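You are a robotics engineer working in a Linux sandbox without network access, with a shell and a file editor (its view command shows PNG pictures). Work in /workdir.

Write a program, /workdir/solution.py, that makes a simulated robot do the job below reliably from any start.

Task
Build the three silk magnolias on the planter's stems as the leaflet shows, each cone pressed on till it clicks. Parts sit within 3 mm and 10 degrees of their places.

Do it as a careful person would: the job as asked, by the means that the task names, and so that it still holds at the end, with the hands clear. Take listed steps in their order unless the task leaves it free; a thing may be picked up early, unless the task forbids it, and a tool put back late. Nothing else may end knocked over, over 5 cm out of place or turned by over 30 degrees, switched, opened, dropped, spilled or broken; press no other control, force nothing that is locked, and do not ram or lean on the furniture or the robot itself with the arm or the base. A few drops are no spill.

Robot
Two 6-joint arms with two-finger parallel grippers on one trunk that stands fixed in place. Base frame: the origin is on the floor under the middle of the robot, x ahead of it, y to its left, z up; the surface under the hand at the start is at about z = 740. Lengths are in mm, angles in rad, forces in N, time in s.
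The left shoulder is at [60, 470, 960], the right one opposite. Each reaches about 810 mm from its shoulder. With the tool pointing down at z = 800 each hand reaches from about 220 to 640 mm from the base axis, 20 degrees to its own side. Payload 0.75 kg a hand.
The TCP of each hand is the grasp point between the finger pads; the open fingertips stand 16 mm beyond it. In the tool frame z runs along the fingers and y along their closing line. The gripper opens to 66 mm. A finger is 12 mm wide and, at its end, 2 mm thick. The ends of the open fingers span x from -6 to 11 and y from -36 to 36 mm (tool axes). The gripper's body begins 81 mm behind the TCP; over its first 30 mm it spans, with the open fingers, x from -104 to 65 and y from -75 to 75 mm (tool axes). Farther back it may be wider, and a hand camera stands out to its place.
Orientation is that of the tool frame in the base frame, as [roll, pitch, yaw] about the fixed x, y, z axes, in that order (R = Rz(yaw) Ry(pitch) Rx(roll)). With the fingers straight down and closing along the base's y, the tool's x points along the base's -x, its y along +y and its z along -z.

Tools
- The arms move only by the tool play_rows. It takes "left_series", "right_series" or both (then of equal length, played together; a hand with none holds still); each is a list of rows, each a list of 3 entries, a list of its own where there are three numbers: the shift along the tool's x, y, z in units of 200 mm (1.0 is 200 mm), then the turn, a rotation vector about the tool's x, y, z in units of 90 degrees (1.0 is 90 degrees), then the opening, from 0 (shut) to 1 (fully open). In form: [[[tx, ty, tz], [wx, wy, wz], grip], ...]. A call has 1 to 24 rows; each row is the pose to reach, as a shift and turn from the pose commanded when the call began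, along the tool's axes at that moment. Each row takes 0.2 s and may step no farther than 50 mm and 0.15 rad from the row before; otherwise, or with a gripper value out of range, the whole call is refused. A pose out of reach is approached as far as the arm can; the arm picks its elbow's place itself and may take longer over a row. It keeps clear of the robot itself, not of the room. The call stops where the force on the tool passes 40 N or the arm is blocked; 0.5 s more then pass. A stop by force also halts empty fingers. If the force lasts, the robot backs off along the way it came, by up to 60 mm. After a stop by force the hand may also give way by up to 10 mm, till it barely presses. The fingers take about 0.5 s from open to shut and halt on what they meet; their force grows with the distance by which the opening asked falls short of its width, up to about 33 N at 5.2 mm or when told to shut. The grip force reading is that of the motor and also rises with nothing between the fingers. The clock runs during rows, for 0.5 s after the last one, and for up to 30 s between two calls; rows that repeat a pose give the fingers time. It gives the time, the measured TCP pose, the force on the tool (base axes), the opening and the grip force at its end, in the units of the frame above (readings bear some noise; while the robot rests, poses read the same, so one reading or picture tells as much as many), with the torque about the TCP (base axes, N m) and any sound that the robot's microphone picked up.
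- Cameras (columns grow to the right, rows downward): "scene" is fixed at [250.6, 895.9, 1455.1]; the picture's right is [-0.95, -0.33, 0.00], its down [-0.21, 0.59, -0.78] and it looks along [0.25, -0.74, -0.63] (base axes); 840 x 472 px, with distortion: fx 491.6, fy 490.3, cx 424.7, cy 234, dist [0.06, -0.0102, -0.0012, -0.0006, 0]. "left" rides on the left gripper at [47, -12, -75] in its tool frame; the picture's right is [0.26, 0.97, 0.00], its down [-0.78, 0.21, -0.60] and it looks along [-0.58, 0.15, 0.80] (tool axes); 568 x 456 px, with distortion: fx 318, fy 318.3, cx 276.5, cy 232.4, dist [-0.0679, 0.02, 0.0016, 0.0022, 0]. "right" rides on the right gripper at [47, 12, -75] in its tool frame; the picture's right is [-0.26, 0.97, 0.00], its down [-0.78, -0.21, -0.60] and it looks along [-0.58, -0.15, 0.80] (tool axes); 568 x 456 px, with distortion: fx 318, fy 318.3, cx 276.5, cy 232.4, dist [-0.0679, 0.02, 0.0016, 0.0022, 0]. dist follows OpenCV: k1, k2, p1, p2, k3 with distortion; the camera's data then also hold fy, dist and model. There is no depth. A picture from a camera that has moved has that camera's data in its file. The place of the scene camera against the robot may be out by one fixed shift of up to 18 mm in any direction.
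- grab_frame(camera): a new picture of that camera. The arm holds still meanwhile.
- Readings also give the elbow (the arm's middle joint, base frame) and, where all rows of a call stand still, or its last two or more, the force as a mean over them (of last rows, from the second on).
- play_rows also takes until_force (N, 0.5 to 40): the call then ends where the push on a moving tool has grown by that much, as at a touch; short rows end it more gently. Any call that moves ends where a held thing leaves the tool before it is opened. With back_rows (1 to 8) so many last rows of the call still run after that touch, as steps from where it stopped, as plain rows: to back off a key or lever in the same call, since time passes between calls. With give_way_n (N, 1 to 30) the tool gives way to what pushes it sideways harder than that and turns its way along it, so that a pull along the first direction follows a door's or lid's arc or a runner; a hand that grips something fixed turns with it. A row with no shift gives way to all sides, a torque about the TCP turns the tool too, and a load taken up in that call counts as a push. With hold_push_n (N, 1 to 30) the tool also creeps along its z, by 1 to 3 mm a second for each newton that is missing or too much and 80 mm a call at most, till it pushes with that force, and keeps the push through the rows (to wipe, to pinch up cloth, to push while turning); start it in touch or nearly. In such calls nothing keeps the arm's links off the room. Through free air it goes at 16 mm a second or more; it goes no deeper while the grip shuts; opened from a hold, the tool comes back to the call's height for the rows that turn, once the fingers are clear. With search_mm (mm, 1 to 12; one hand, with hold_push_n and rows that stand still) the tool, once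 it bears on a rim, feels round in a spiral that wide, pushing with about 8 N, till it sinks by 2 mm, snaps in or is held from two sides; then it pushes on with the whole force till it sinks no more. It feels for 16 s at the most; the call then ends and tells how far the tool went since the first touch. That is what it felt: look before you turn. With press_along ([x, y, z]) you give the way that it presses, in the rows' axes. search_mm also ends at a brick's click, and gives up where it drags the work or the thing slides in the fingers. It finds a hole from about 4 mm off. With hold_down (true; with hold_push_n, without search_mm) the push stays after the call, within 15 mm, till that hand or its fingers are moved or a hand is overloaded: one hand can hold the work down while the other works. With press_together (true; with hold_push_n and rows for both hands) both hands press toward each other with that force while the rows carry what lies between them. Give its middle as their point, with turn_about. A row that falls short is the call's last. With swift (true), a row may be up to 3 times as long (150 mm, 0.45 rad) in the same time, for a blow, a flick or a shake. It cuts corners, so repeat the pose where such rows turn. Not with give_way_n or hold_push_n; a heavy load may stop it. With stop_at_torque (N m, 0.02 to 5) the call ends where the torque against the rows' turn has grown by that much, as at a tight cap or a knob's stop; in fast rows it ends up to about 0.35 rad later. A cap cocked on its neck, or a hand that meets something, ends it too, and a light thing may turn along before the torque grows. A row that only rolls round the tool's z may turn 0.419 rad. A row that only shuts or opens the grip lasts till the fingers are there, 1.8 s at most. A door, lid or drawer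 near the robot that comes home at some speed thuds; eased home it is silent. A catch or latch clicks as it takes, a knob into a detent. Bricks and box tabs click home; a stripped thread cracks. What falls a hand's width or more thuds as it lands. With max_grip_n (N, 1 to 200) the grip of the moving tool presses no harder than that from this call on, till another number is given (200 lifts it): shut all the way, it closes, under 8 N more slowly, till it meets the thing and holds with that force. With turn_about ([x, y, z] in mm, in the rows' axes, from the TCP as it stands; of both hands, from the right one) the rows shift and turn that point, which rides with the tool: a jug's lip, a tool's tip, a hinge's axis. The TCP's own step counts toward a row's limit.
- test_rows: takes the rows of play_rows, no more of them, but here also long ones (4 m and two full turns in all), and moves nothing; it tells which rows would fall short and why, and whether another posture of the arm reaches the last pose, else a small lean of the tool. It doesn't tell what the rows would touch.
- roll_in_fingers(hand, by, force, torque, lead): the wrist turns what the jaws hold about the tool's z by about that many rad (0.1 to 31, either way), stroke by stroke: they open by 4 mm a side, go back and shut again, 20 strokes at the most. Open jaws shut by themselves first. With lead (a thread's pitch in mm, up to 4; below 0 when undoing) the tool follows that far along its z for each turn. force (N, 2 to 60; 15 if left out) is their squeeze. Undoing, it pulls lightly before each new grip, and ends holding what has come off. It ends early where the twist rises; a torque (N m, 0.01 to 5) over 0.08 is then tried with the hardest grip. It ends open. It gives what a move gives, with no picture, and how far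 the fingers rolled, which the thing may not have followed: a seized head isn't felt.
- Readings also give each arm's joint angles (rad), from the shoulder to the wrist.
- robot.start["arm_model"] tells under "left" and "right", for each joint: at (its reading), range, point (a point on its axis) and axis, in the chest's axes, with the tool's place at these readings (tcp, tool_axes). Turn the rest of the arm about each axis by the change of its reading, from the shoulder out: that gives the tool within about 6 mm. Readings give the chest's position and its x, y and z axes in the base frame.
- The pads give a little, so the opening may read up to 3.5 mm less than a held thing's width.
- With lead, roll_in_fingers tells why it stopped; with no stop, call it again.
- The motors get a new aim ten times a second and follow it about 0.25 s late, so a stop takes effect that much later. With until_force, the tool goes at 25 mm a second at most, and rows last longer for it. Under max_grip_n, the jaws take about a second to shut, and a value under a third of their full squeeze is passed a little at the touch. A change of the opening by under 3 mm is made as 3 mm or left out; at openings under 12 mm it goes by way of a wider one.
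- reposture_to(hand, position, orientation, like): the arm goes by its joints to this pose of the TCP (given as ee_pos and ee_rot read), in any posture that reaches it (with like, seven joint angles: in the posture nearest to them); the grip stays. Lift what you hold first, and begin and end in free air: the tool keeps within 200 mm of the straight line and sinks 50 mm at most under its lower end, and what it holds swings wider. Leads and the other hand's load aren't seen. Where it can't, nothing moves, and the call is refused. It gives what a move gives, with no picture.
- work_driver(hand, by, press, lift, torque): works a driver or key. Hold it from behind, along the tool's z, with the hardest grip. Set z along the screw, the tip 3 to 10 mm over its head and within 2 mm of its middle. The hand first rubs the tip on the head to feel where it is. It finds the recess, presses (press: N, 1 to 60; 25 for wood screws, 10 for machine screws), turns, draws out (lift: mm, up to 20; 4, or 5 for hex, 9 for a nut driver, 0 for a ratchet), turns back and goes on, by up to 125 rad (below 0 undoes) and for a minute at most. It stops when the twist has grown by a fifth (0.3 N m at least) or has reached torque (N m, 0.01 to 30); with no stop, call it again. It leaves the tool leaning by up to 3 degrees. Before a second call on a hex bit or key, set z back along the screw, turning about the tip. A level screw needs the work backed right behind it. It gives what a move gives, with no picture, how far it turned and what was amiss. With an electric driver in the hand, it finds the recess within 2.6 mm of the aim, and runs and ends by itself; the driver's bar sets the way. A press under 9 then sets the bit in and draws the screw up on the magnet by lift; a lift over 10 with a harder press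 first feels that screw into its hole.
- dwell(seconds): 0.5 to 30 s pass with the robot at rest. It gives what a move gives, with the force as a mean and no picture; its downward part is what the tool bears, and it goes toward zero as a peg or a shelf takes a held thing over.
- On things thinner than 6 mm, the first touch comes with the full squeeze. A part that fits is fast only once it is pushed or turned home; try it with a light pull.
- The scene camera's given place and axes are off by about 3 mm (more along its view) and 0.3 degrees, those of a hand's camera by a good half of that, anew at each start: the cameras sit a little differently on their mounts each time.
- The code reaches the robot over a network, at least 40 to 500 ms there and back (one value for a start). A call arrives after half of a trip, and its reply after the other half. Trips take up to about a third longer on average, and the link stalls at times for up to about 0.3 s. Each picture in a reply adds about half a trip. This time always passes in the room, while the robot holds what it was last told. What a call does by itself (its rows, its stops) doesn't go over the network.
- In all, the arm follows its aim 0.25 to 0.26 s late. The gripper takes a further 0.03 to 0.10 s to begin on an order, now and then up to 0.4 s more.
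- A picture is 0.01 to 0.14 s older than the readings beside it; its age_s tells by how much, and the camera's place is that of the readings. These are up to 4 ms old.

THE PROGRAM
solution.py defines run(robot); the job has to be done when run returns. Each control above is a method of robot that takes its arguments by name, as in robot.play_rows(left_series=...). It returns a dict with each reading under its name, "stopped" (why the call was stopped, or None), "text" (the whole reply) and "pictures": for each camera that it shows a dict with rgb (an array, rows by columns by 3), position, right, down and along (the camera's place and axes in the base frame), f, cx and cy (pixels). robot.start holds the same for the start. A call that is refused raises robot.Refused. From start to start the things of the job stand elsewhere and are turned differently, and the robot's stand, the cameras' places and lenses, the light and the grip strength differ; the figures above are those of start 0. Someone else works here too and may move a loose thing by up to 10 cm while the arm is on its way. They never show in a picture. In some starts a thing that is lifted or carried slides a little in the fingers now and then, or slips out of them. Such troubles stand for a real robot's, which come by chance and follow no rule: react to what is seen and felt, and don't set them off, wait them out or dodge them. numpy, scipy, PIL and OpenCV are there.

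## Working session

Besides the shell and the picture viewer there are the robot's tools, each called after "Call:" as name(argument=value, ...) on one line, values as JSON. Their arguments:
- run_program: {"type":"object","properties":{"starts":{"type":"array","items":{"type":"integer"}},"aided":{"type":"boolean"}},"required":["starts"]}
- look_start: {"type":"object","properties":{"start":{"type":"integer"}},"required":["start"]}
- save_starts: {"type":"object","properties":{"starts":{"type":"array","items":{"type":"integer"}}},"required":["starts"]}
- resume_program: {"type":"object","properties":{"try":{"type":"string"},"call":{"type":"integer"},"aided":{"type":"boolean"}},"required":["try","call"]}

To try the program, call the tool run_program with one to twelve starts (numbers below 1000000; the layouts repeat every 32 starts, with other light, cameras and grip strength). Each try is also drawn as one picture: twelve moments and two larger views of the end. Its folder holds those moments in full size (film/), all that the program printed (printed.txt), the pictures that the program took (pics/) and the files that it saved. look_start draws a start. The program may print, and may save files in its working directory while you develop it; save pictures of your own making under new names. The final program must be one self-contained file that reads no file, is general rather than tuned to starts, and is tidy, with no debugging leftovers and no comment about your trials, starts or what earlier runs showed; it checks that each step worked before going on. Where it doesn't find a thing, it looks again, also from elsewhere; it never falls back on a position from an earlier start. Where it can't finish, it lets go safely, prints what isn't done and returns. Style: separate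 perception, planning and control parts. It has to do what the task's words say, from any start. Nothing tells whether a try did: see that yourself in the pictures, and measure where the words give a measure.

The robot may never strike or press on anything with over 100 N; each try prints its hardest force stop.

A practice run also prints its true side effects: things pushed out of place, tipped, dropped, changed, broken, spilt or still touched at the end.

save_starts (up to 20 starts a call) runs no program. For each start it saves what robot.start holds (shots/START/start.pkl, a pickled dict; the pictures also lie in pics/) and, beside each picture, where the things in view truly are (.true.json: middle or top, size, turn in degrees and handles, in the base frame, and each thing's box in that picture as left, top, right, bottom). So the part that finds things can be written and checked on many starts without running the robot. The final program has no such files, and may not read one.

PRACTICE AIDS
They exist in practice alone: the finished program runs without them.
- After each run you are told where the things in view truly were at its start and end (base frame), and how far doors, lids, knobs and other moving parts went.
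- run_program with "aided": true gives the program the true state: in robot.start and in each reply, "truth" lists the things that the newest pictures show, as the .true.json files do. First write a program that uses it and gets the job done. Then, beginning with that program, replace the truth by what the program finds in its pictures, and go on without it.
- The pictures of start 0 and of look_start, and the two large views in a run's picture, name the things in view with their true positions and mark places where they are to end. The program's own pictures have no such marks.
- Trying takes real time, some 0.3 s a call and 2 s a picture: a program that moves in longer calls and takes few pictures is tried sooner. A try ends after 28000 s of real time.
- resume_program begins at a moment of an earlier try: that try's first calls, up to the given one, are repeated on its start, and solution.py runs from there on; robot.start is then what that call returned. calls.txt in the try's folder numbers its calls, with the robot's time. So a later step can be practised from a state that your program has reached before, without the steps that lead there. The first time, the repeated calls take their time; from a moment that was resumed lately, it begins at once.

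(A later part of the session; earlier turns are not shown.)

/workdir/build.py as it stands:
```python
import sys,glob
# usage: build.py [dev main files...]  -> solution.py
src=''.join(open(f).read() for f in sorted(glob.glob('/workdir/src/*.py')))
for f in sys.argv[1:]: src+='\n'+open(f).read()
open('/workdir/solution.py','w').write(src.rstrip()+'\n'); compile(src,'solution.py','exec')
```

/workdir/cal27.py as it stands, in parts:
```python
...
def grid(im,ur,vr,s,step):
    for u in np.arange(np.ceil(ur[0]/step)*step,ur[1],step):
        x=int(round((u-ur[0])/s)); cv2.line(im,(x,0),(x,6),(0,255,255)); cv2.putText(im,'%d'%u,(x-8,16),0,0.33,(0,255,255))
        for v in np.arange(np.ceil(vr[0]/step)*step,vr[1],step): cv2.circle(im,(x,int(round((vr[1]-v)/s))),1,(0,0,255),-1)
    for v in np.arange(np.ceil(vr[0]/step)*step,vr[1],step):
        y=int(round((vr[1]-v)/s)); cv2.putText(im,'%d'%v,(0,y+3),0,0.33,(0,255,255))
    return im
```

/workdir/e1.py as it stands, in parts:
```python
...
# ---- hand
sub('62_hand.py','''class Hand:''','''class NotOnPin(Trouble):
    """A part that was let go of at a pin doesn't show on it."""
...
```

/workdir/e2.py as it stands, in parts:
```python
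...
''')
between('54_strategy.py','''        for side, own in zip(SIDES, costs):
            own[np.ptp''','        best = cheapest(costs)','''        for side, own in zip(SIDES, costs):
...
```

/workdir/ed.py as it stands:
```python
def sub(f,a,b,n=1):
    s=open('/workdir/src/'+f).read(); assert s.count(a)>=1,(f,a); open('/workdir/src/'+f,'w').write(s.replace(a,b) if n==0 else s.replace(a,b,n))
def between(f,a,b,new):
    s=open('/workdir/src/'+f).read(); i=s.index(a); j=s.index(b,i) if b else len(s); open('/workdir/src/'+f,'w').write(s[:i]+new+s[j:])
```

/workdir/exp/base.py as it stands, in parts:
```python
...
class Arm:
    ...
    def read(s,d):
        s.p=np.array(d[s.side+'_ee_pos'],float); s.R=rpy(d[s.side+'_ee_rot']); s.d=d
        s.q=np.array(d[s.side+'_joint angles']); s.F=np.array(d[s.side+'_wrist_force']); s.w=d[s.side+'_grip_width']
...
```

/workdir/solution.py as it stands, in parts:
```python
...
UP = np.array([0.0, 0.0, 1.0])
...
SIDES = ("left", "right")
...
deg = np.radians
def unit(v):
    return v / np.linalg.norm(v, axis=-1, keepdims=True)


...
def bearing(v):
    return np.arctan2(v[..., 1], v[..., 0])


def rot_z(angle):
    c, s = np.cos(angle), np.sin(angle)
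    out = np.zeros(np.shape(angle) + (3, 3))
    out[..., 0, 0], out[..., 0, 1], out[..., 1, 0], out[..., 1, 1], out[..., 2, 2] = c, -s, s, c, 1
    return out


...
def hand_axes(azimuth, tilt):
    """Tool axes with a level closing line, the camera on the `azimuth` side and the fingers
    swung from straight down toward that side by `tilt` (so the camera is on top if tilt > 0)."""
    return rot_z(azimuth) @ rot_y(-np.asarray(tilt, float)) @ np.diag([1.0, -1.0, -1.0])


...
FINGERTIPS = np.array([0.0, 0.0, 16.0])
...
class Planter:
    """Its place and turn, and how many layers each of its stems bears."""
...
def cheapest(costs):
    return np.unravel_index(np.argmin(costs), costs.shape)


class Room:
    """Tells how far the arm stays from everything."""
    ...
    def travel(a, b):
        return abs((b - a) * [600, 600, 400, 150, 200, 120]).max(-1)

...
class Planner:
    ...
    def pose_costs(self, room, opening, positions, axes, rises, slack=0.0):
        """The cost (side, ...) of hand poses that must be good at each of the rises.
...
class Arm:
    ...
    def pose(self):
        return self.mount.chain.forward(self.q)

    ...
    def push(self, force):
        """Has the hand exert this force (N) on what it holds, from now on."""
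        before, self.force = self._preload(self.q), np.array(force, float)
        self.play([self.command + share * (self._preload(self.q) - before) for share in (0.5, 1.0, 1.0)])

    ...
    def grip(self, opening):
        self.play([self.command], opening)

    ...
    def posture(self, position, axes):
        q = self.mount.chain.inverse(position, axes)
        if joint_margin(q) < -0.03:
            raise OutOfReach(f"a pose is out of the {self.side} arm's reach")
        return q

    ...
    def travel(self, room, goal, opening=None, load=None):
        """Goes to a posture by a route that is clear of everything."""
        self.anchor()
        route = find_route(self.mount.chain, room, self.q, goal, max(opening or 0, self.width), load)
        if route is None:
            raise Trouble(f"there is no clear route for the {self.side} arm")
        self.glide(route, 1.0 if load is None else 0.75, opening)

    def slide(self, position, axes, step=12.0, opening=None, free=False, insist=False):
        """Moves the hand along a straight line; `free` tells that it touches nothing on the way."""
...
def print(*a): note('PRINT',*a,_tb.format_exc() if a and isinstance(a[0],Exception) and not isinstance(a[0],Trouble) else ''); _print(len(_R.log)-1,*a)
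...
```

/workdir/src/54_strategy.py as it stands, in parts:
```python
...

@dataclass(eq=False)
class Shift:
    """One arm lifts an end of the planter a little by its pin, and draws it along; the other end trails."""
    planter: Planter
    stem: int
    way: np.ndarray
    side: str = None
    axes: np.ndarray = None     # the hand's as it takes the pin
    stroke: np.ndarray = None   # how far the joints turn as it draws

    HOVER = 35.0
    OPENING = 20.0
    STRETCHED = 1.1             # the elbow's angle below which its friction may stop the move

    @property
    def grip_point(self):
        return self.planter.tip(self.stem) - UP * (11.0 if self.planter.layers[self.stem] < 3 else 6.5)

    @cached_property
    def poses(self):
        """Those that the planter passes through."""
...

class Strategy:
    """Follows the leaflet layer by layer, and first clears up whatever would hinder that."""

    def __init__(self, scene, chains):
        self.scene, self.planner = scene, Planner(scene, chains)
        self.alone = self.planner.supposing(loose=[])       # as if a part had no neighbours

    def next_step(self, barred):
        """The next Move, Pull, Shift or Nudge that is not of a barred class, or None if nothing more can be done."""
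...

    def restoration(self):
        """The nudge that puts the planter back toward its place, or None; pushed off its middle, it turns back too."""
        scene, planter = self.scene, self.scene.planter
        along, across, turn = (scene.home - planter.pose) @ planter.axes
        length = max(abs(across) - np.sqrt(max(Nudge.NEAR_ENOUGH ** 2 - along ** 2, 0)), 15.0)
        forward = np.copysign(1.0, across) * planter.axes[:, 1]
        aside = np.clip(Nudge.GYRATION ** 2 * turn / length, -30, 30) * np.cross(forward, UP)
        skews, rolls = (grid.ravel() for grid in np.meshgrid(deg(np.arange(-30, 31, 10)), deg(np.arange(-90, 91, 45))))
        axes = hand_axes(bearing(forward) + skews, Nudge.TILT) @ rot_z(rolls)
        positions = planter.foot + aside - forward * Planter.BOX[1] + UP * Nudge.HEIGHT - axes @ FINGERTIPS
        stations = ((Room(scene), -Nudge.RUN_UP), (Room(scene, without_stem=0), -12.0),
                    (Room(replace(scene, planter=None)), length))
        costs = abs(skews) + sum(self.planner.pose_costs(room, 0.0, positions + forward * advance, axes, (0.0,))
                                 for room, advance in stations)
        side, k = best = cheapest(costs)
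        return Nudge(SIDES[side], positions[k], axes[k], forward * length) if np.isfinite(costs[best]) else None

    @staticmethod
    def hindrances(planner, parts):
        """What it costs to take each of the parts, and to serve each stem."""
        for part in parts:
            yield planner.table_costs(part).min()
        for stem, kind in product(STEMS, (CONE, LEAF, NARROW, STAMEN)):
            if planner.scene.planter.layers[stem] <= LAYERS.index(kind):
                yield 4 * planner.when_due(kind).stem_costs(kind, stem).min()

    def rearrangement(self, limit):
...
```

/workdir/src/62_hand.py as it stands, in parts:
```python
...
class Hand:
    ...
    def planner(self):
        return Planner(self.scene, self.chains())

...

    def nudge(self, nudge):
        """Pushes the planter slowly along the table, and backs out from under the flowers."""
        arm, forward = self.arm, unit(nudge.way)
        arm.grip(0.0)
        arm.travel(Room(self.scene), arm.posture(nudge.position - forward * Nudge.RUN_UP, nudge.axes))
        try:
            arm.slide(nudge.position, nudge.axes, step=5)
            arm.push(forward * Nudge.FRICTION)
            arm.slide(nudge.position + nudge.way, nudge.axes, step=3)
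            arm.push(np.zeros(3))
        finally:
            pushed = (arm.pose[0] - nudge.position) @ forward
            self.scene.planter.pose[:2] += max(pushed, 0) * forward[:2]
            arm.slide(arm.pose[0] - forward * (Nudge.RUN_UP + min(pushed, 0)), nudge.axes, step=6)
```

```bash
cd /workdir && export OMP_NUM_THREADS=1 OPENBLAS_NUM_THREADS=1 && cat > /tmp/e5.py <<'EOF'
exec(open('/workdir/ed.py').read())
between('54_strategy.py','@dataclass\nclass Nudge','class Strategy','''@dataclass
class Nudge:
    """One arm pushes the planter along the table, with shut fingers against its long side.

    The push is short and brisk, as the flowers may creep round on their pins while the planter slides."""
    side: str
    position: np.ndarray    # the tool's, as it touches
    axes: np.ndarray
    way: np.ndarray
    turn: float             # that the planter is expected to make

    NEAR_ENOUGH = 36.0      # to the planter's place
    HEIGHT = 18.0
    TILT = deg(50)          # at which the hand fits between the table and the middle flower
    RUN_UP = 32.0
    FRICTION = 10.0         # N, of the planter on the table
    GYRATION = 80.0         # the radius at which that friction resists a turn


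''')
between('54_strategy.py','    def restoration(self):','    @staticmethod\n    def hindrances','''    def restoration(self):
        """The nudge that puts the planter back toward its place, or None; pushed off its middle, it turns back too."""
        scene, planter = self.scene, self.scene.planter
        along, across, turn = (scene.home - planter.pose) @ planter.axes
        length = max(abs(across) - np.sqrt(max(Nudge.NEAR_ENOUGH ** 2 - along ** 2, 0)), 15.0)
        forward = np.copysign(1.0, across) * planter.axes[:, 1]
        lever = np.clip(turn * Nudge.GYRATION ** 2 / length, -30, 30)
        touch = planter.foot + lever * np.cross(forward, UP) - forward * Planter.BOX[1] + UP * Nudge.HEIGHT
        skews, rolls = (grid.ravel() for grid in np.meshgrid(deg(np.arange(-30, 31, 10)), deg(np.arange(-90, 91, 45))))
        axes = hand_axes(bearing(forward) + skews, Nudge.TILT) @ rot_z(rolls)
        positions = touch - axes @ FINGERTIPS
        stations = ((Room(scene), -Nudge.RUN_UP), (Room(scene, without_stem=0), -12.0),
                    (Room(replace(scene, planter=None)), length))
        costs = abs(skews) + sum(self.planner.pose_costs(room, 0.0, positions + forward * advance, axes, (0.0,))
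                                 for room, advance in stations)
        side, k = best = cheapest(costs)
        if np.isinf(costs[best]):
            return None
        return Nudge(SIDES[side], positions[k], axes[k], forward * length, lever * length / Nudge.GYRATION ** 2)

''')
between('62_hand.py','    def nudge(self, nudge):',None,'''    def nudge(self, nudge):
        """Pushes the planter along the table, and backs out from under the flowers."""
        arm, forward = self.arm, unit(nudge.way)
        arm.grip(0.0)
        arm.travel(Room(self.scene), arm.posture(nudge.position - forward * Nudge.RUN_UP, nudge.axes))
        try:
            arm.slide(nudge.position, nudge.axes, step=5)
            arm.push(forward * Nudge.FRICTION)
            arm.slide(nudge.position + nudge.way, nudge.axes, step=10)
            arm.push(np.zeros(3))
        finally:
            pushed = (arm.pose[0] - nudge.position) @ forward
            self.scene.planter.pose += max(pushed, 0) / np.linalg.norm(nudge.way) * np.r_[nudge.way[:2], nudge.turn]
            arm.slide(arm.pose[0] - forward * (Nudge.RUN_UP + min(pushed, 0)), nudge.axes, step=6)
''')
EOF
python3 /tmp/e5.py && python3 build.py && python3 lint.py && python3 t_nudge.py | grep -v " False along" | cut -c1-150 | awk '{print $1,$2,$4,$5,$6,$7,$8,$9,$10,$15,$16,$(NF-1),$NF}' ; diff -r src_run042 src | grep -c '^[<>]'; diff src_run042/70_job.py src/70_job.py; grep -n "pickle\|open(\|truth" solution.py
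```

```text
never loaded: ['__init__', '__str__', '_']
undefined: set()
blank runs: [] single before banner []
021_start26 26 along -19 across -57 turn 1 ('left', 'mom 6', 11', 'm
022_start32 0 along 40 across -23 turn 24 ('left', 'mom 30', 16', '
023_start64 0 along -65 across -18 turn 21 ('left', 'mom 30', 'gap 17',
023_start66 2 along -22 across -50 turn 19 ('left', 'mom 30', 15', '
023_start70 6 along 5 across -79 turn -16 ('left', 'mom -30', 'gap 13',
024_start64 0 along 39 across -24 turn 24 ('left', 'mom 30', 16', '
024_start70 6 along 5 across -76 turn -15 ('left', 'mom -30', 'gap 14',
025_start85 21 along -30 across -52 turn -0 ('left', 'mom -1', 'gap 11',
032_start102 6 along 9 across -70 turn -3 ('left', 'mom -9', 10', '
032_start98 2 along -10 across -54 turn 21 ('right', 'mom 30', 'gap 16',
041_start117 21 along 35 across 56 turn 1 ('left', 'mom 2', 11', 'm
041_start128 0 along -40 across 23 turn 24 ('left', 'mom 30', 'gap 16',
044_start322 2 along 14 across 53 turn 20 ('right', 'mom 30', 'gap 16',
044_start326 6 along -12 across 77 turn -17 ('left', 'mom -30', 'gap 15'
044_start341 21 along 34 across 55 turn 1 ('left', 'mom 3', 11', 'm
044_start354 2 along 22 across 51 turn 19 ('left', 'mom 30', 15', 'm
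044_start358 6 along -6 across 67 turn -5 ('left', 'mom -16', 12', '
044_start373 21 along 36 across 55 turn 0 ('left', 'mom 1', 11', 'm
044_start386 2 along 21 across 50 turn 19 ('left', 'mom 30', 15', 'm
044_start390 6 along -9 across 80 turn -16 ('left', 'mom -30', 'gap 13',
044_start405 21 along 35 across 55 turn 1 ('left', 'mom 3', 11', 'm
045_start437 21 along 32 across -52 turn 0 None   0 None
045_start450 2 along 23 across -46 turn 16 None   16 None
045_start454 6 along -18 across -44 turn -7 None   -7 None
045_start469 21 along 35 across -59 turn 1 None   1 None
045_start501 21 along 35 across -60 turn 1 None   1 None
91
14,15c14
<     MOST_SHIFTS = 7
<     MOST_PULLS = 6
---
>     MOST_USES = {Shift: 7, Pull: 6, Nudge: 3}
25c24,25
<         self.surveys = self.shifts = self.pulls = 0
---
>         self.uses = Counter()       # of each class of step
>         self.surveys = 0
137,138c137,138
<         strategy = Strategy(self.scene, self.chains())
<         return strategy.next_step(self.shifts < self.MOST_SHIFTS, self.pulls < self.MOST_PULLS)
---
>         barred = [sort for sort, most in self.MOST_USES.items() if self.uses[sort] >= most]
>         return Strategy(self.scene, self.chains()).next_step(barred)
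141a142,143
>         self.uses[type(step)] += 1
>         self.planter_in_doubt |= isinstance(step, (Shift, Nudge))
143,144d144
<             self.shifts += 1
<             self.planter_in_doubt = True
145a146,147
>         elif isinstance(step, Nudge):
>             hand.nudge(step)
147d148
<             self.pulls += 1
200a202,203
>         if self.scene.planter_astray:
>             print("Not done: the planter isn't back in its place.")
```

```bash
cd /workdir && python3 lint.py && python3 build.py && wc -l solution.py && python3 -c "import solution; print('ok')" && ls runs | tail -5
```

```text
never loaded: ['__init__', '__str__', '_']
undefined: set()
blank runs: [] single before banner []
2857 solution.py
ok
045_start450
045_start454
045_start469
045_start486
045_start501
```

Call:
run_program(starts=[141,142,143,144,145,146,147,148,149,150,151,152], aided=false)

```text
start 141: the program ran to its end; ended at 952 s after 596 calls; force stops 0; side effects: none; picture: runs/046_start141/film.png
truly, at the start (base frame, mm): stem planter middle [550.0, 125.0, 847.0], turned -93.0 degrees; leaf pair middle [681.0, 291.0, 746.0], turned -37.0 degrees; wide petal ring middle [461.0, 479.0, 751.0], turned -101.0 degrees; narrow petal ring middle [434.0, -226.0, 756.0], turned -55.0 degrees; stamen ring middle [348.0, 460.0, 745.0], turned 64.0 degrees; leaf pair middle [537.0, -105.0, 746.0], turned 23.0 degrees; wide petal ring middle [371.0, 328.0, 751.0], turned -99.0 degrees; narrow petal ring middle [557.0, -200.0, 756.0], turned -180.0 degrees; stamen ring middle [404.0, 98.0, 745.0], turned -88.0 degrees; leaf pair middle [712.0, -271.0, 746.0], turned -140.0 degrees; wide petal ring middle [633.0, 466.0, 751.0], turned -180.0 degrees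; narrow petal ring middle [367.0, -37.0, 756.0], turned 49.0 degrees; stamen ring middle [425.0, 211.0, 745.0], turned -56.0 degrees; flower cone middle [669.0, 119.0, 748.0], turned -101.0 degrees; flower cone middle [665.0, 193.0, 748.0], turned 142.0 degrees; flower cone middle [449.0, 42.0, 748.0], turned -66.0 degrees
truly, at the end (base frame, mm): stem planter middle [509.0, 129.0, 847.0], turned -75.0 degrees; leaf pair middle [478.0, 248.0, 861.0], turned -76.0 degrees; wide petal ring middle [480.0, 250.0, 878.0], turned 45.0 degrees; narrow petal ring middle [542.0, 10.0, 895.0], turned 45.0 degrees; stamen ring middle [478.0, 248.0, 896.0], turned -165.0 degrees; leaf pair middle [541.0, 8.0, 861.0], turned 105.0 degrees; wide petal ring middle [510.0, 127.0, 923.0], turned -80.0 degrees; narrow petal ring middle [508.0, 129.0, 940.0], turned 165.0 degrees; stamen ring middle [540.0, 8.0, 896.0], turned -90.0 degrees; leaf pair middle [509.0, 128.0, 906.0], turned -80.0 degrees; wide petal ring middle [539.0, 9.0, 878.0], turned 163.0 degrees; narrow petal ring middle [479.0, 250.0, 895.0], turned 45.0 degrees; stamen ring middle [509.0, 129.0, 941.0], turned -135.0 degrees; flower cone middle [509.0, 129.0, 959.0], turned -175.0 degrees; flower cone middle [541.0, 9.0, 914.0], turned 161.0 degrees; flower cone middle [478.0, 249.0, 914.0], turned 38.0 degrees

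start 142: the program ran to its end; ended at 982 s after 595 calls; force stops 0; side effects: none; picture: runs/046_start142/film.png
truly, at the start (base frame, mm): stem planter middle [513.0, -22.0, 847.0], turned -5.0 degrees; leaf pair middle [552.0, 298.0, 746.0], turned 20.0 degrees; wide petal ring middle [393.0, 436.0, 751.0], turned -100.0 degrees; narrow petal ring middle [305.0, -248.0, 756.0], turned 40.0 degrees; stamen ring middle [595.0, 213.0, 745.0], turned 92.0 degrees; leaf pair middle [433.0, -133.0, 746.0], turned 167.0 degrees; wide petal ring middle [373.0, 253.0, 751.0], turned 100.0 degrees; narrow petal ring middle [439.0, -255.0, 756.0], turned 15.0 degrees; stamen ring middle [357.0, 89.0, 745.0], turned -28.0 degrees; leaf pair middle [625.0, -236.0, 746.0], turned -56.0 degrees; wide petal ring middle [630.0, 432.0, 751.0], turned -148.0 degrees; narrow petal ring middle [296.0, -73.0, 756.0], turned -2.0 degrees; stamen ring middle [586.0, 84.0, 745.0], turned -172.0 degrees; flower cone middle [287.0, 132.0, 748.0], turned 49.0 degrees; flower cone middle [643.0, 213.0, 748.0], turned 179.0 degrees; flower cone middle [494.0, 92.0, 748.0], turned -101.0 degrees
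truly, at the end (base frame, mm): stem planter middle [475.0, -35.0, 847.0], turned -22.0 degrees; leaf pair middle [475.0, -35.0, 906.0], turned -21.0 degrees; wide petal ring middle [362.0, 11.0, 878.0], turned -22.0 degrees; narrow petal ring middle [359.0, 11.0, 895.0], turned -143.0 degrees; stamen ring middle [360.0, 12.0, 896.0], turned 106.0 degrees; leaf pair middle [590.0, -81.0, 861.0], turned 156.0 degrees; wide petal ring middle [473.0, -36.0, 923.0], turned -143.0 degrees; narrow petal ring middle [474.0, -36.0, 940.0], turned -145.0 degrees; stamen ring middle [475.0, -35.0, 941.0], turned -8.0 degrees; leaf pair middle [360.0, 12.0, 861.0], turned -22.0 degrees; wide petal ring middle [590.0, -80.0, 878.0], turned 98.0 degrees; narrow petal ring middle [591.0, -82.0, 895.0], turned -23.0 degrees; stamen ring middle [590.0, -82.0, 896.0], turned 141.0 degrees; flower cone middle [360.0, 12.0, 914.0], turned -165.0 degrees; flower cone middle [475.0, -35.0, 959.0], turned 107.0 degrees; flower cone middle [590.0, -82.0, 914.0], turned -129.0 degrees

start 143: the program ran to its end; ended at 935 s after 486 calls; force stops 0; side effects: none; picture: runs/046_start143/film.png
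truly, at the start (base frame, mm): stem planter middle [568.0, 240.0, 847.0], turned -104.0 degrees; leaf pair middle [559.0, 418.0, 746.0], turned 0.0 degrees; wide petal ring middle [341.0, 537.0, 751.0], turned 86.0 degrees; narrow petal ring middle [359.0, -128.0, 756.0], turned -28.0 degrees; stamen ring middle [354.0, 212.0, 745.0], turned -82.0 degrees; leaf pair middle [603.0, -9.0, 746.0], turned -22.0 degrees; wide petal ring middle [374.0, 383.0, 751.0], turned 112.0 degrees; narrow petal ring middle [480.0, -142.0, 756.0], turned -3.0 degrees; stamen ring middle [491.0, 50.0, 745.0], turned -80.0 degrees; leaf pair middle [635.0, -141.0, 746.0], turned 8.0 degrees; wide petal ring middle [626.0, 524.0, 751.0], turned -106.0 degrees; narrow petal ring middle [325.0, 53.0, 756.0], turned 92.0 degrees; stamen ring middle [266.0, -25.0, 745.0], turned -64.0 degrees; flower cone middle [454.0, 192.0, 748.0], turned 88.0 degrees; flower cone middle [398.0, 183.0, 748.0], turned -141.0 degrees; flower cone middle [429.0, 0.0, 748.0], turned 146.0 degrees
truly, at the end (base frame, mm): stem planter middle [568.0, 240.0, 847.0], turned -104.0 degrees; leaf pair middle [539.0, 119.0, 861.0], turned 76.0 degrees; wide petal ring middle [539.0, 117.0, 878.0], turned -104.0 degrees; narrow petal ring middle [540.0, 119.0, 895.0], turned 16.0 degrees; stamen ring middle [598.0, 360.0, 896.0], turned 121.0 degrees; leaf pair middle [598.0, 360.0, 861.0], turned -105.0 degrees; wide petal ring middle [568.0, 238.0, 923.0], turned -103.0 degrees; narrow petal ring middle [570.0, 240.0, 940.0], turned 16.0 degrees; stamen ring middle [569.0, 240.0, 941.0], turned -138.0 degrees; leaf pair middle [569.0, 239.0, 906.0], turned 79.0 degrees; wide petal ring middle [597.0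, 359.0, 878.0], turned -105.0 degrees; narrow petal ring middle [596.0, 361.0, 895.0], turned 141.0 degrees; stamen ring middle [539.0, 119.0, 896.0], turned 64.0 degrees; flower cone middle [568.0, 240.0, 959.0], turned -165.0 degrees; flower cone middle [598.0, 360.0, 914.0], turned 87.0 degrees; flower cone middle [539.0, 119.0, 914.0], turned -160.0 degrees
the cone has shifted in the fingers

start 144: the program ran to its end; ended at 1028 s after 525 calls; force stops 0; side effects: none; picture: runs/046_start144/film.png
truly, at the start (base frame, mm): stem planter middle [538.0, 155.0, 847.0], turned 80.0 degrees; leaf pair middle [626.0, 398.0, 746.0], turned -122.0 degrees; wide petal ring middle [315.0, 435.0, 751.0], turned -180.0 degrees; narrow petal ring middle [501.0, -170.0, 756.0], turned -163.0 degrees; stamen ring middle [299.0, 96.0, 745.0], turned -30.0 degrees; leaf pair middle [619.0, -81.0, 746.0], turned 80.0 degrees; wide petal ring middle [357.0, 257.0, 751.0], turned -74.0 degrees; narrow petal ring middle [492.0, -288.0, 756.0], turned -64.0 degrees; stamen ring middle [382.0, 34.0, 745.0], turned -63.0 degrees; leaf pair middle [642.0, -212.0, 746.0], turned -156.0 degrees; wide petal ring middle [465.0, 434.0, 751.0], turned 95.0 degrees; narrow petal ring middle [376.0, -171.0, 756.0], turned 93.0 degrees; stamen ring middle [312.0, -12.0, 745.0], turned -60.0 degrees; flower cone middle [488.0, 341.0, 748.0], turned -24.0 degrees; flower cone middle [381.0, 114.0, 748.0], turned 63.0 degrees; flower cone middle [417.0, -44.0, 748.0], turned -18.0 degrees
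truly, at the end (base frame, mm): stem planter middle [538.0, 155.0, 847.0], turned 80.0 degrees; leaf pair middle [561.0, 276.0, 861.0], turned -102.0 degrees; wide petal ring middle [560.0, 274.0, 878.0], turned -102.0 degrees; narrow petal ring middle [561.0, 275.0, 895.0], turned -100.0 degrees; stamen ring middle [561.0, 277.0, 896.0], turned 159.0 degrees; leaf pair middle [516.0, 33.0, 861.0], turned 81.0 degrees; wide petal ring middle [537.0, 155.0, 923.0], turned 139.0 degrees; narrow petal ring middle [538.0, 153.0, 940.0], turned -102.0 degrees; stamen ring middle [537.0, 155.0, 941.0], turned -113.0 degrees; leaf pair middle [538.0, 154.0, 906.0], turned 79.0 degrees; wide petal ring middle [516.0, 31.0, 878.0], turned -100.0 degrees; narrow petal ring middle [516.0, 31.0, 895.0], turned -100.0 degrees; stamen ring middle [516.0, 33.0, 896.0], turned 36.0 degrees; flower cone middle [538.0, 155.0, 959.0], turned -174.0 degrees; flower cone middle [515.0, 33.0, 914.0], turned 157.0 degrees; flower cone middle [560.0, 276.0, 914.0], turned 58.0 degrees
the wide petal ring isn't where it was

start 145: the program ran to its end; ended at 1018 s after 485 calls; force stops 0; side effects: none; picture: runs/046_start145/film.png
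truly, at the start (base frame, mm): stem planter middle [518.0, 85.0, 847.0], turned -90.0 degrees; leaf pair middle [615.0, 146.0, 746.0], turned 107.0 degrees; wide petal ring middle [355.0, 436.0, 751.0], turned -103.0 degrees; narrow petal ring middle [302.0, -285.0, 756.0], turned 145.0 degrees; stamen ring middle [592.0, 439.0, 745.0], turned -133.0 degrees; leaf pair middle [593.0, -140.0, 746.0], turned -18.0 degrees; wide petal ring middle [389.0, 296.0, 751.0], turned -173.0 degrees; narrow petal ring middle [471.0, -278.0, 756.0], turned -134.0 degrees; stamen ring middle [412.0, -50.0, 745.0], turned 10.0 degrees; leaf pair middle [651.0, -281.0, 746.0], turned 89.0 degrees; wide petal ring middle [585.0, 335.0, 751.0], turned 89.0 degrees; narrow petal ring middle [339.0, -95.0, 756.0], turned 83.0 degrees; stamen ring middle [574.0, -217.0, 745.0], turned -92.0 degrees; flower cone middle [438.0, 171.0, 748.0], turned -54.0 degrees; flower cone middle [333.0, 117.0, 748.0], turned 70.0 degrees; flower cone middle [498.0, -97.0, 748.0], turned 101.0 degrees
truly, at the end (base frame, mm): stem planter middle [518.0, 85.0, 847.0], turned -90.0 degrees; leaf pair middle [518.0, 209.0, 861.0], turned 90.0 degrees; wide petal ring middle [519.0, 209.0, 878.0], turned 28.0 degrees; narrow petal ring middle [518.0, -40.0, 895.0], turned -92.0 degrees; stamen ring middle [518.0, 209.0, 896.0], turned -113.0 degrees; leaf pair middle [518.0, 85.0, 906.0], turned 91.0 degrees; wide petal ring middle [518.0, 83.0, 923.0], turned -89.0 degrees; narrow petal ring middle [518.0, 84.0, 940.0], turned -89.0 degrees; stamen ring middle [518.0, 85.0, 941.0], turned -40.0 degrees; leaf pair middle [518.0, -39.0, 861.0], turned 91.0 degrees; wide petal ring middle [516.0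, -38.0, 878.0], turned 148.0 degrees; narrow petal ring middle [517.0, 209.0, 895.0], turned 152.0 degrees; stamen ring middle [518.0, -39.0, 896.0], turned -67.0 degrees; flower cone middle [518.0, -39.0, 914.0], turned -162.0 degrees; flower cone middle [518.0, 209.0, 914.0], turned 74.0 degrees; flower cone middle [518.0, 85.0, 959.0], turned -167.0 degrees
the right arm was stopped: stopped in row 10 (right hand): the held thing left the tool; the commanded pose is now the measured one

start 146: the program ran to its end; ended at 747 s after 469 calls; force stops 0; side effects: none; picture: runs/046_start146/film.png
truly, at the start (base frame, mm): stem planter middle [568.0, 55.0, 847.0], turned -108.0 degrees; leaf pair middle [586.0, 255.0, 746.0], turned 159.0 degrees; wide petal ring middle [390.0, 438.0, 751.0], turned -87.0 degrees; narrow petal ring middle [307.0, -289.0, 756.0], turned -44.0 degrees; stamen ring middle [469.0, 236.0, 745.0], turned -17.0 degrees; leaf pair middle [666.0, -201.0, 746.0], turned -155.0 degrees; wide petal ring middle [342.0, 260.0, 751.0], turned -58.0 degrees; narrow petal ring middle [451.0, -333.0, 756.0], turned 142.0 degrees; stamen ring middle [452.0, 4.0, 745.0], turned 94.0 degrees; leaf pair middle [622.0, -308.0, 746.0], turned 33.0 degrees; wide petal ring middle [541.0, 429.0, 751.0], turned -12.0 degrees; narrow petal ring middle [462.0, -165.0, 756.0], turned 84.0 degrees; stamen ring middle [425.0, 106.0, 745.0], turned 27.0 degrees; flower cone middle [369.0, -98.0, 748.0], turned 81.0 degrees; flower cone middle [334.0, 127.0, 748.0], turned -165.0 degrees; flower cone middle [406.0, 58.0, 748.0], turned -176.0 degrees
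truly, at the end (base frame, mm): stem planter middle [568.0, 55.0, 847.0], turned -108.0 degrees; leaf pair middle [607.0, 172.0, 861.0], turned -109.0 degrees; wide petal ring middle [609.0, 172.0, 878.0], turned 9.0 degrees; narrow petal ring middle [529.0, -62.0, 895.0], turned 131.0 degrees; stamen ring middle [607.0, 172.0, 896.0], turned -109.0 degrees; leaf pair middle [569.0, 54.0, 906.0], turned 72.0 degrees; wide petal ring middle [568.0, 56.0, 923.0], turned 131.0 degrees; narrow petal ring middle [568.0, 56.0, 940.0], turned 131.0 degrees; stamen ring middle [530.0, -63.0, 896.0], turned 111.0 degrees; leaf pair middle [530.0, -63.0, 861.0], turned 73.0 degrees; wide petal ring middle [530.0, -64.0, 878.0], turned -107.0 degrees; narrow petal ring middle [607.0, 173.0, 895.0], turned 132.0 degrees; stamen ring middle [569.0, 55.0, 941.0], turned 114.0 degrees; flower cone middle [530.0, -63.0, 914.0], turned 153.0 degrees; flower cone middle [568.0, 55.0, 959.0], turned 176.0 degrees; flower cone middle [607.0, 173.0, 914.0], turned 69.0 degrees

start 147: the program ran to its end; ended at 940 s after 559 calls; force stops 0; side effects: none; picture: runs/046_start147/film.png
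truly, at the start (base frame, mm): stem planter middle [443.0, 90.0, 847.0], turned 71.0 degrees; leaf pair middle [657.0, 321.0, 746.0], turned -106.0 degrees; wide petal ring middle [372.0, 491.0, 751.0], turned -100.0 degrees; narrow petal ring middle [494.0, -128.0, 756.0], turned -115.0 degrees; stamen ring middle [271.0, 367.0, 745.0], turned 13.0 degrees; leaf pair middle [609.0, 23.0, 746.0], turned -128.0 degrees; wide petal ring middle [400.0, 351.0, 751.0], turned -2.0 degrees; narrow petal ring middle [701.0, -158.0, 756.0], turned 101.0 degrees; stamen ring middle [296.0, 108.0, 745.0], turned 1.0 degrees; leaf pair middle [478.0, -249.0, 746.0], turned 43.0 degrees; wide petal ring middle [595.0, 486.0, 751.0], turned -73.0 degrees; narrow petal ring middle [347.0, -192.0, 756.0], turned 14.0 degrees; stamen ring middle [301.0, 261.0, 745.0], turned 164.0 degrees; flower cone middle [615.0, 218.0, 748.0], turned 137.0 degrees; flower cone middle [314.0, 333.0, 748.0], turned -61.0 degrees; flower cone middle [582.0, 117.0, 748.0], turned -140.0 degrees
truly, at the end (base frame, mm): stem planter middle [443.0, 90.0, 847.0], turned 71.0 degrees; leaf pair middle [403.0, -28.0, 861.0], turned -108.0 degrees; wide petal ring middle [485.0, 207.0, 878.0], turned 9.0 degrees; narrow petal ring middle [483.0, 206.0, 895.0], turned -109.0 degrees; stamen ring middle [483.0, 207.0, 896.0], turned 164.0 degrees; leaf pair middle [483.0, 207.0, 861.0], turned 72.0 degrees; wide petal ring middle [442.0, 91.0, 923.0], turned 132.0 degrees; narrow petal ring middle [443.0, 88.0, 940.0], turned -109.0 degrees; stamen ring middle [443.0, 90.0, 941.0], turned -91.0 degrees; leaf pair middle [443.0, 89.0, 906.0], turned 71.0 degrees; wide petal ring middle [403.0,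 -29.0, 878.0], turned -112.0 degrees; narrow petal ring middle [403.0, -28.0, 895.0], turned -108.0 degrees; stamen ring middle [403.0, -28.0, 896.0], turned 41.0 degrees; flower cone middle [483.0, 207.0, 914.0], turned 37.0 degrees; flower cone middle [403.0, -28.0, 914.0], turned 152.0 degrees; flower cone middle [443.0, 90.0, 959.0], turned -131.0 degrees
the pink narrow petal ring or its neighbours lie otherwise than planned
the pink narrow petal ring sits too far askew in the fingers
the pink narrow petal ring sits too far askew in the fingers
the pink narrow petal ring sits too far askew in the fingers

start 148: the program ran to its end; ended at 800 s after 504 calls; force stops 0; side effects: none; picture: runs/046_start148/film.png
truly, at the start (base frame, mm): stem planter middle [497.0, 56.0, 847.0], turned -87.0 degrees; leaf pair middle [582.0, 312.0, 746.0], turned -172.0 degrees; wide petal ring middle [339.0, 433.0, 751.0], turned -89.0 degrees; narrow petal ring middle [343.0, -292.0, 756.0], turned 33.0 degrees; stamen ring middle [271.0, 194.0, 745.0], turned 10.0 degrees; leaf pair middle [716.0, -275.0, 746.0], turned 134.0 degrees; wide petal ring middle [359.0, 294.0, 751.0], turned -60.0 degrees; narrow petal ring middle [491.0, -237.0, 756.0], turned 11.0 degrees; stamen ring middle [341.0, 76.0, 745.0], turned -93.0 degrees; leaf pair middle [633.0, -177.0, 746.0], turned -177.0 degrees; wide petal ring middle [598.0, 432.0, 751.0], turned -129.0 degrees; narrow petal ring middle [339.0, -78.0, 756.0], turned -125.0 degrees; stamen ring middle [390.0, 66.0, 745.0], turned 65.0 degrees; flower cone middle [605.0, 132.0, 748.0], turned 151.0 degrees; flower cone middle [540.0, 250.0, 748.0], turned -73.0 degrees; flower cone middle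 [341.0, 121.0, 748.0], turned 167.0 degrees
truly, at the end (base frame, mm): stem planter middle [497.0, 56.0, 847.0], turned -87.0 degrees; leaf pair middle [490.0, 180.0, 861.0], turned 92.0 degrees; wide petal ring middle [492.0, 181.0, 878.0], turned 34.0 degrees; narrow petal ring middle [504.0, -66.0, 895.0], turned 151.0 degrees; stamen ring middle [490.0, 180.0, 896.0], turned -171.0 degrees; leaf pair middle [497.0, 56.0, 906.0], turned -84.0 degrees; wide petal ring middle [499.0, 57.0, 923.0], turned 33.0 degrees; narrow petal ring middle [498.0, 55.0, 940.0], turned -87.0 degrees; stamen ring middle [505.0, -67.0, 896.0], turned -104.0 degrees; leaf pair middle [505.0, -67.0, 861.0], turned -85.0 degrees; wide petal ring middle [504.0, -67.0, 878.0], turned 155.0 degrees; narrow petal ring middle [489.0, 180.0, 895.0], turned 153.0 degrees; stamen ring middle [497.0, 56.0, 941.0], turned -17.0 degrees; flower cone middle [490.0, 180.0, 914.0], turned 35.0 degrees; flower cone middle [497.0, 56.0, 959.0], turned -147.0 degrees; flower cone middle [505.0, -67.0, 914.0], turned 169.0 degrees
the hand has met something on its way down
the narrow petal ring isn't where it was

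start 149: the program ran to its end; ended at 1237 s after 740 calls; force stops 0; side effects: none; picture: runs/046_start149/film.png
truly, at the start (base frame, mm): stem planter middle [536.0, 74.0, 847.0], turned -93.0 degrees; leaf pair middle [606.0, 299.0, 746.0], turned -40.0 degrees; wide petal ring middle [398.0, 428.0, 751.0], turned -98.0 degrees; narrow petal ring middle [325.0, -277.0, 756.0], turned -95.0 degrees; stamen ring middle [335.0, 57.0, 745.0], turned 82.0 degrees; leaf pair middle [645.0, 42.0, 746.0], turned -102.0 degrees; wide petal ring middle [370.0, 230.0, 751.0], turned -132.0 degrees; narrow petal ring middle [568.0, -261.0, 756.0], turned 93.0 degrees; stamen ring middle [288.0, -129.0, 745.0], turned 64.0 degrees; leaf pair middle [410.0, -261.0, 746.0], turned -90.0 degrees; wide petal ring middle [545.0, 435.0, 751.0], turned -95.0 degrees; narrow petal ring middle [371.0, -128.0, 756.0], turned 154.0 degrees; stamen ring middle [317.0, 110.0, 745.0], turned -97.0 degrees; flower cone middle [405.0, -2.0, 748.0], turned -38.0 degrees; flower cone middle [713.0, -190.0, 748.0], turned 5.0 degrees; flower cone middle [544.0, -110.0, 748.0], turned -37.0 degrees
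truly, at the end (base frame, mm): stem planter middle [506.0, 91.0, 847.0], turned -92.0 degrees; leaf pair middle [509.0, 215.0, 861.0], turned -91.0 degrees; wide petal ring middle [511.0, 215.0, 878.0], turned 27.0 degrees; narrow petal ring middle [510.0, 215.0, 895.0], turned 27.0 degrees; stamen ring middle [505.0, 91.0, 941.0], turned 17.0 degrees; leaf pair middle [505.0, 91.0, 906.0], turned -87.0 degrees; wide petal ring middle [504.0, 92.0, 923.0], turned 152.0 degrees; narrow petal ring middle [506.0, 92.0, 940.0], turned 31.0 degrees; stamen ring middle [502.0, -32.0, 896.0], turned -107.0 degrees; leaf pair middle [502.0, -32.0, 861.0], turned 88.0 degrees; wide petal ring middle [500.0, -31.0, 878.0], turned 145.0 degrees; narrow petal ring middle [500.0, -32.0, 895.0], turned 146.0 degrees; stamen ring middle [510.0, 214.0, 896.0], turned 123.0 degrees; flower cone middle [506.0, 91.0, 959.0], turned -116.0 degrees; flower cone middle [510.0, 215.0, 914.0], turned 40.0 degrees; flower cone middle [502.0, -33.0, 914.0], turned -50.0 degrees
the right arm was stopped: stopped in row 10 (right hand): the held thing left the tool; the commanded pose is now the measured one
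the narrow petal ring or its neighbours lie otherwise than planned
the narrow petal ring isn't where it was

start 150: the program ran to its end; ended at 814 s after 534 calls; force stops 0; side effects: none; picture: runs/046_start150/film.png
truly, at the start (base frame, mm): stem planter middle [559.0, -17.0, 847.0], turned -96.0 degrees; leaf pair middle [626.0, 187.0, 746.0], turned -173.0 degrees; wide petal ring middle [413.0, 316.0, 751.0], turned 142.0 degrees; narrow petal ring middle [301.0, -367.0, 756.0], turned 89.0 degrees; stamen ring middle [351.0, -140.0, 745.0], turned 25.0 degrees; leaf pair middle [544.0, -232.0, 746.0], turned 38.0 degrees; wide petal ring middle [309.0, 125.0, 751.0], turned 89.0 degrees; narrow petal ring middle [459.0, -355.0, 756.0], turned 61.0 degrees; stamen ring middle [440.0, 191.0, 745.0], turned 87.0 degrees; leaf pair middle [758.0, -326.0, 746.0], turned -160.0 degrees; wide petal ring middle [670.0, 352.0, 751.0], turned 113.0 degrees; narrow petal ring middle [328.0, -218.0, 756.0], turned 88.0 degrees; stamen ring middle [438.0, -142.0, 745.0], turned 164.0 degrees; flower cone middle [408.0, 42.0, 748.0], turned -165.0 degrees; flower cone middle [312.0, 15.0, 748.0], turned -58.0 degrees; flower cone middle [462.0, 50.0, 748.0], turned 163.0 degrees
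truly, at the end (base frame, mm): stem planter middle [559.0, -17.0, 847.0], turned -96.0 degrees; leaf pair middle [572.0, 106.0, 861.0], turned -94.0 degrees; wide petal ring middle [572.0, 105.0, 878.0], turned -96.0 degrees; narrow petal ring middle [572.0, 105.0, 895.0], turned -98.0 degrees; stamen ring middle [547.0, -140.0, 896.0], turned -146.0 degrees; leaf pair middle [547.0, -140.0, 861.0], turned 85.0 degrees; wide petal ring middle [561.0, -16.0, 923.0], turned 23.0 degrees; narrow petal ring middle [560.0, -18.0, 940.0], turned -95.0 degrees; stamen ring middle [571.0, 106.0, 896.0], turned -35.0 degrees; leaf pair middle [559.0, -17.0, 906.0], turned -99.0 degrees; wide petal ring middle [549.0, -139.0, 878.0], turned 25.0 degrees; narrow petal ring middle [547.0, -141.0, 895.0], turned -96.0 degrees; stamen ring middle [560.0, -16.0, 941.0], turned -100.0 degrees; flower cone middle [572.0, 107.0, 914.0], turned 100.0 degrees; flower cone middle [547.0, -140.0, 914.0], turned -85.0 degrees; flower cone middle [559.0, -17.0, 959.0], turned 146.0 degrees

start 151: the program ran to its end; ended at 847 s after 506 calls; force stops 0; side effects: none; picture: runs/046_start151/film.png
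truly, at the start (base frame, mm): stem planter middle [572.0, 5.0, 847.0], turned -62.0 degrees; leaf pair middle [574.0, 203.0, 746.0], turned 179.0 degrees; wide petal ring middle [344.0, 333.0, 751.0], turned -85.0 degrees; narrow petal ring middle [370.0, -275.0, 756.0], turned 46.0 degrees; stamen ring middle [401.0, 10.0, 745.0], turned -15.0 degrees; leaf pair middle [506.0, -217.0, 746.0], turned 116.0 degrees; wide petal ring middle [352.0, 131.0, 751.0], turned -64.0 degrees; narrow petal ring middle [500.0, -371.0, 756.0], turned -75.0 degrees; stamen ring middle [277.0, -293.0, 745.0], turned -55.0 degrees; leaf pair middle [730.0, -330.0, 746.0], turned 122.0 degrees; wide petal ring middle [602.0, 315.0, 751.0], turned -88.0 degrees; narrow petal ring middle [373.0, -111.0, 756.0], turned -84.0 degrees; stamen ring middle [294.0, -147.0, 745.0], turned -18.0 degrees; flower cone middle [349.0, -44.0, 748.0], turned 178.0 degrees; flower cone middle [349.0, -363.0, 748.0], turned -50.0 degrees; flower cone middle [344.0, -184.0, 748.0], turned -25.0 degrees
truly, at the end (base frame, mm): stem planter middle [560.0, 37.0, 847.0], turned -65.0 degrees; leaf pair middle [507.0, 149.0, 861.0], turned -66.0 degrees; wide petal ring middle [508.0, 150.0, 878.0], turned 55.0 degrees; narrow petal ring middle [612.0, -75.0, 895.0], turned 175.0 degrees; stamen ring middle [508.0, 149.0, 896.0], turned -39.0 degrees; leaf pair middle [560.0, 36.0, 906.0], turned 116.0 degrees; wide petal ring middle [559.0, 37.0, 923.0], turned 174.0 degrees; narrow petal ring middle [560.0, 37.0, 940.0], turned 176.0 degrees; stamen ring middle [614.0, -75.0, 896.0], turned 145.0 degrees; leaf pair middle [614.0, -75.0, 861.0], turned 115.0 degrees; wide petal ring middle [612.0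, -75.0, 878.0], turned 176.0 degrees; narrow petal ring middle [508.0, 148.0, 895.0], turned -62.0 degrees; stamen ring middle [561.0, 37.0, 941.0], turned 16.0 degrees; flower cone middle [507.0, 149.0, 914.0], turned 70.0 degrees; flower cone middle [560.0, 37.0, 959.0], turned -155.0 degrees; flower cone middle [613.0, -75.0, 914.0], turned -116.0 degrees

start 152: the program ran to its end; ended at 916 s after 520 calls; force stops 0; side effects: none; picture: runs/046_start152/film.png
truly, at the start (base frame, mm): stem planter middle [571.0, -19.0, 847.0], turned 100.0 degrees; leaf pair middle [605.0, 253.0, 746.0], turned -74.0 degrees; wide petal ring middle [342.0, 336.0, 751.0], turned -104.0 degrees; narrow petal ring middle [325.0, -344.0, 756.0], turned 90.0 degrees; stamen ring middle [371.0, 3.0, 745.0], turned 8.0 degrees; leaf pair middle [425.0, -61.0, 746.0], turned -84.0 degrees; wide petal ring middle [311.0, 178.0, 751.0], turned 80.0 degrees; narrow petal ring middle [443.0, -420.0, 756.0], turned -150.0 degrees; stamen ring middle [312.0, -95.0, 745.0], turned -156.0 degrees; leaf pair middle [573.0, -343.0, 746.0], turned -2.0 degrees; wide petal ring middle [492.0, 327.0, 751.0], turned -83.0 degrees; narrow petal ring middle [390.0, -237.0, 756.0], turned -17.0 degrees; stamen ring middle [663.0, -254.0, 745.0], turned -108.0 degrees; flower cone middle [363.0, -101.0, 748.0], turned -80.0 degrees; flower cone middle [470.0, 141.0, 748.0], turned 73.0 degrees; flower cone middle [324.0, 67.0, 748.0], turned -32.0 degrees
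truly, at the end (base frame, mm): stem planter middle [571.0, -19.0, 847.0], turned 100.0 degrees; leaf pair middle [551.0, 103.0, 861.0], turned -80.0 degrees; wide petal ring middle [552.0, 104.0, 878.0], turned 40.0 degrees; narrow petal ring middle [551.0, 102.0, 895.0], turned -80.0 degrees; stamen ring middle [550.0, 103.0, 896.0], turned 33.0 degrees; leaf pair middle [592.0, -141.0, 861.0], turned -80.0 degrees; wide petal ring middle [572.0, -18.0, 923.0], turned 38.0 degrees; narrow petal ring middle [572.0, -18.0, 940.0], turned 38.0 degrees; stamen ring middle [591.0, -141.0, 896.0], turned 74.0 degrees; leaf pair middle [571.0, -19.0, 906.0], turned 98.0 degrees; wide petal ring middle [593.0, -140.0, 878.0], turned 41.0 degrees; narrow petal ring middle [590.0, -141.0, 895.0], turned 161.0 degrees; stamen ring middle [570.0, -19.0, 941.0], turned -132.0 degrees; flower cone middle [591.0, -141.0, 914.0], turned -99.0 degrees; flower cone middle [571.0, -19.0, 959.0], turned 171.0 degrees; flower cone middle [550.0, 103.0, 914.0], turned 111.0 degrees
```

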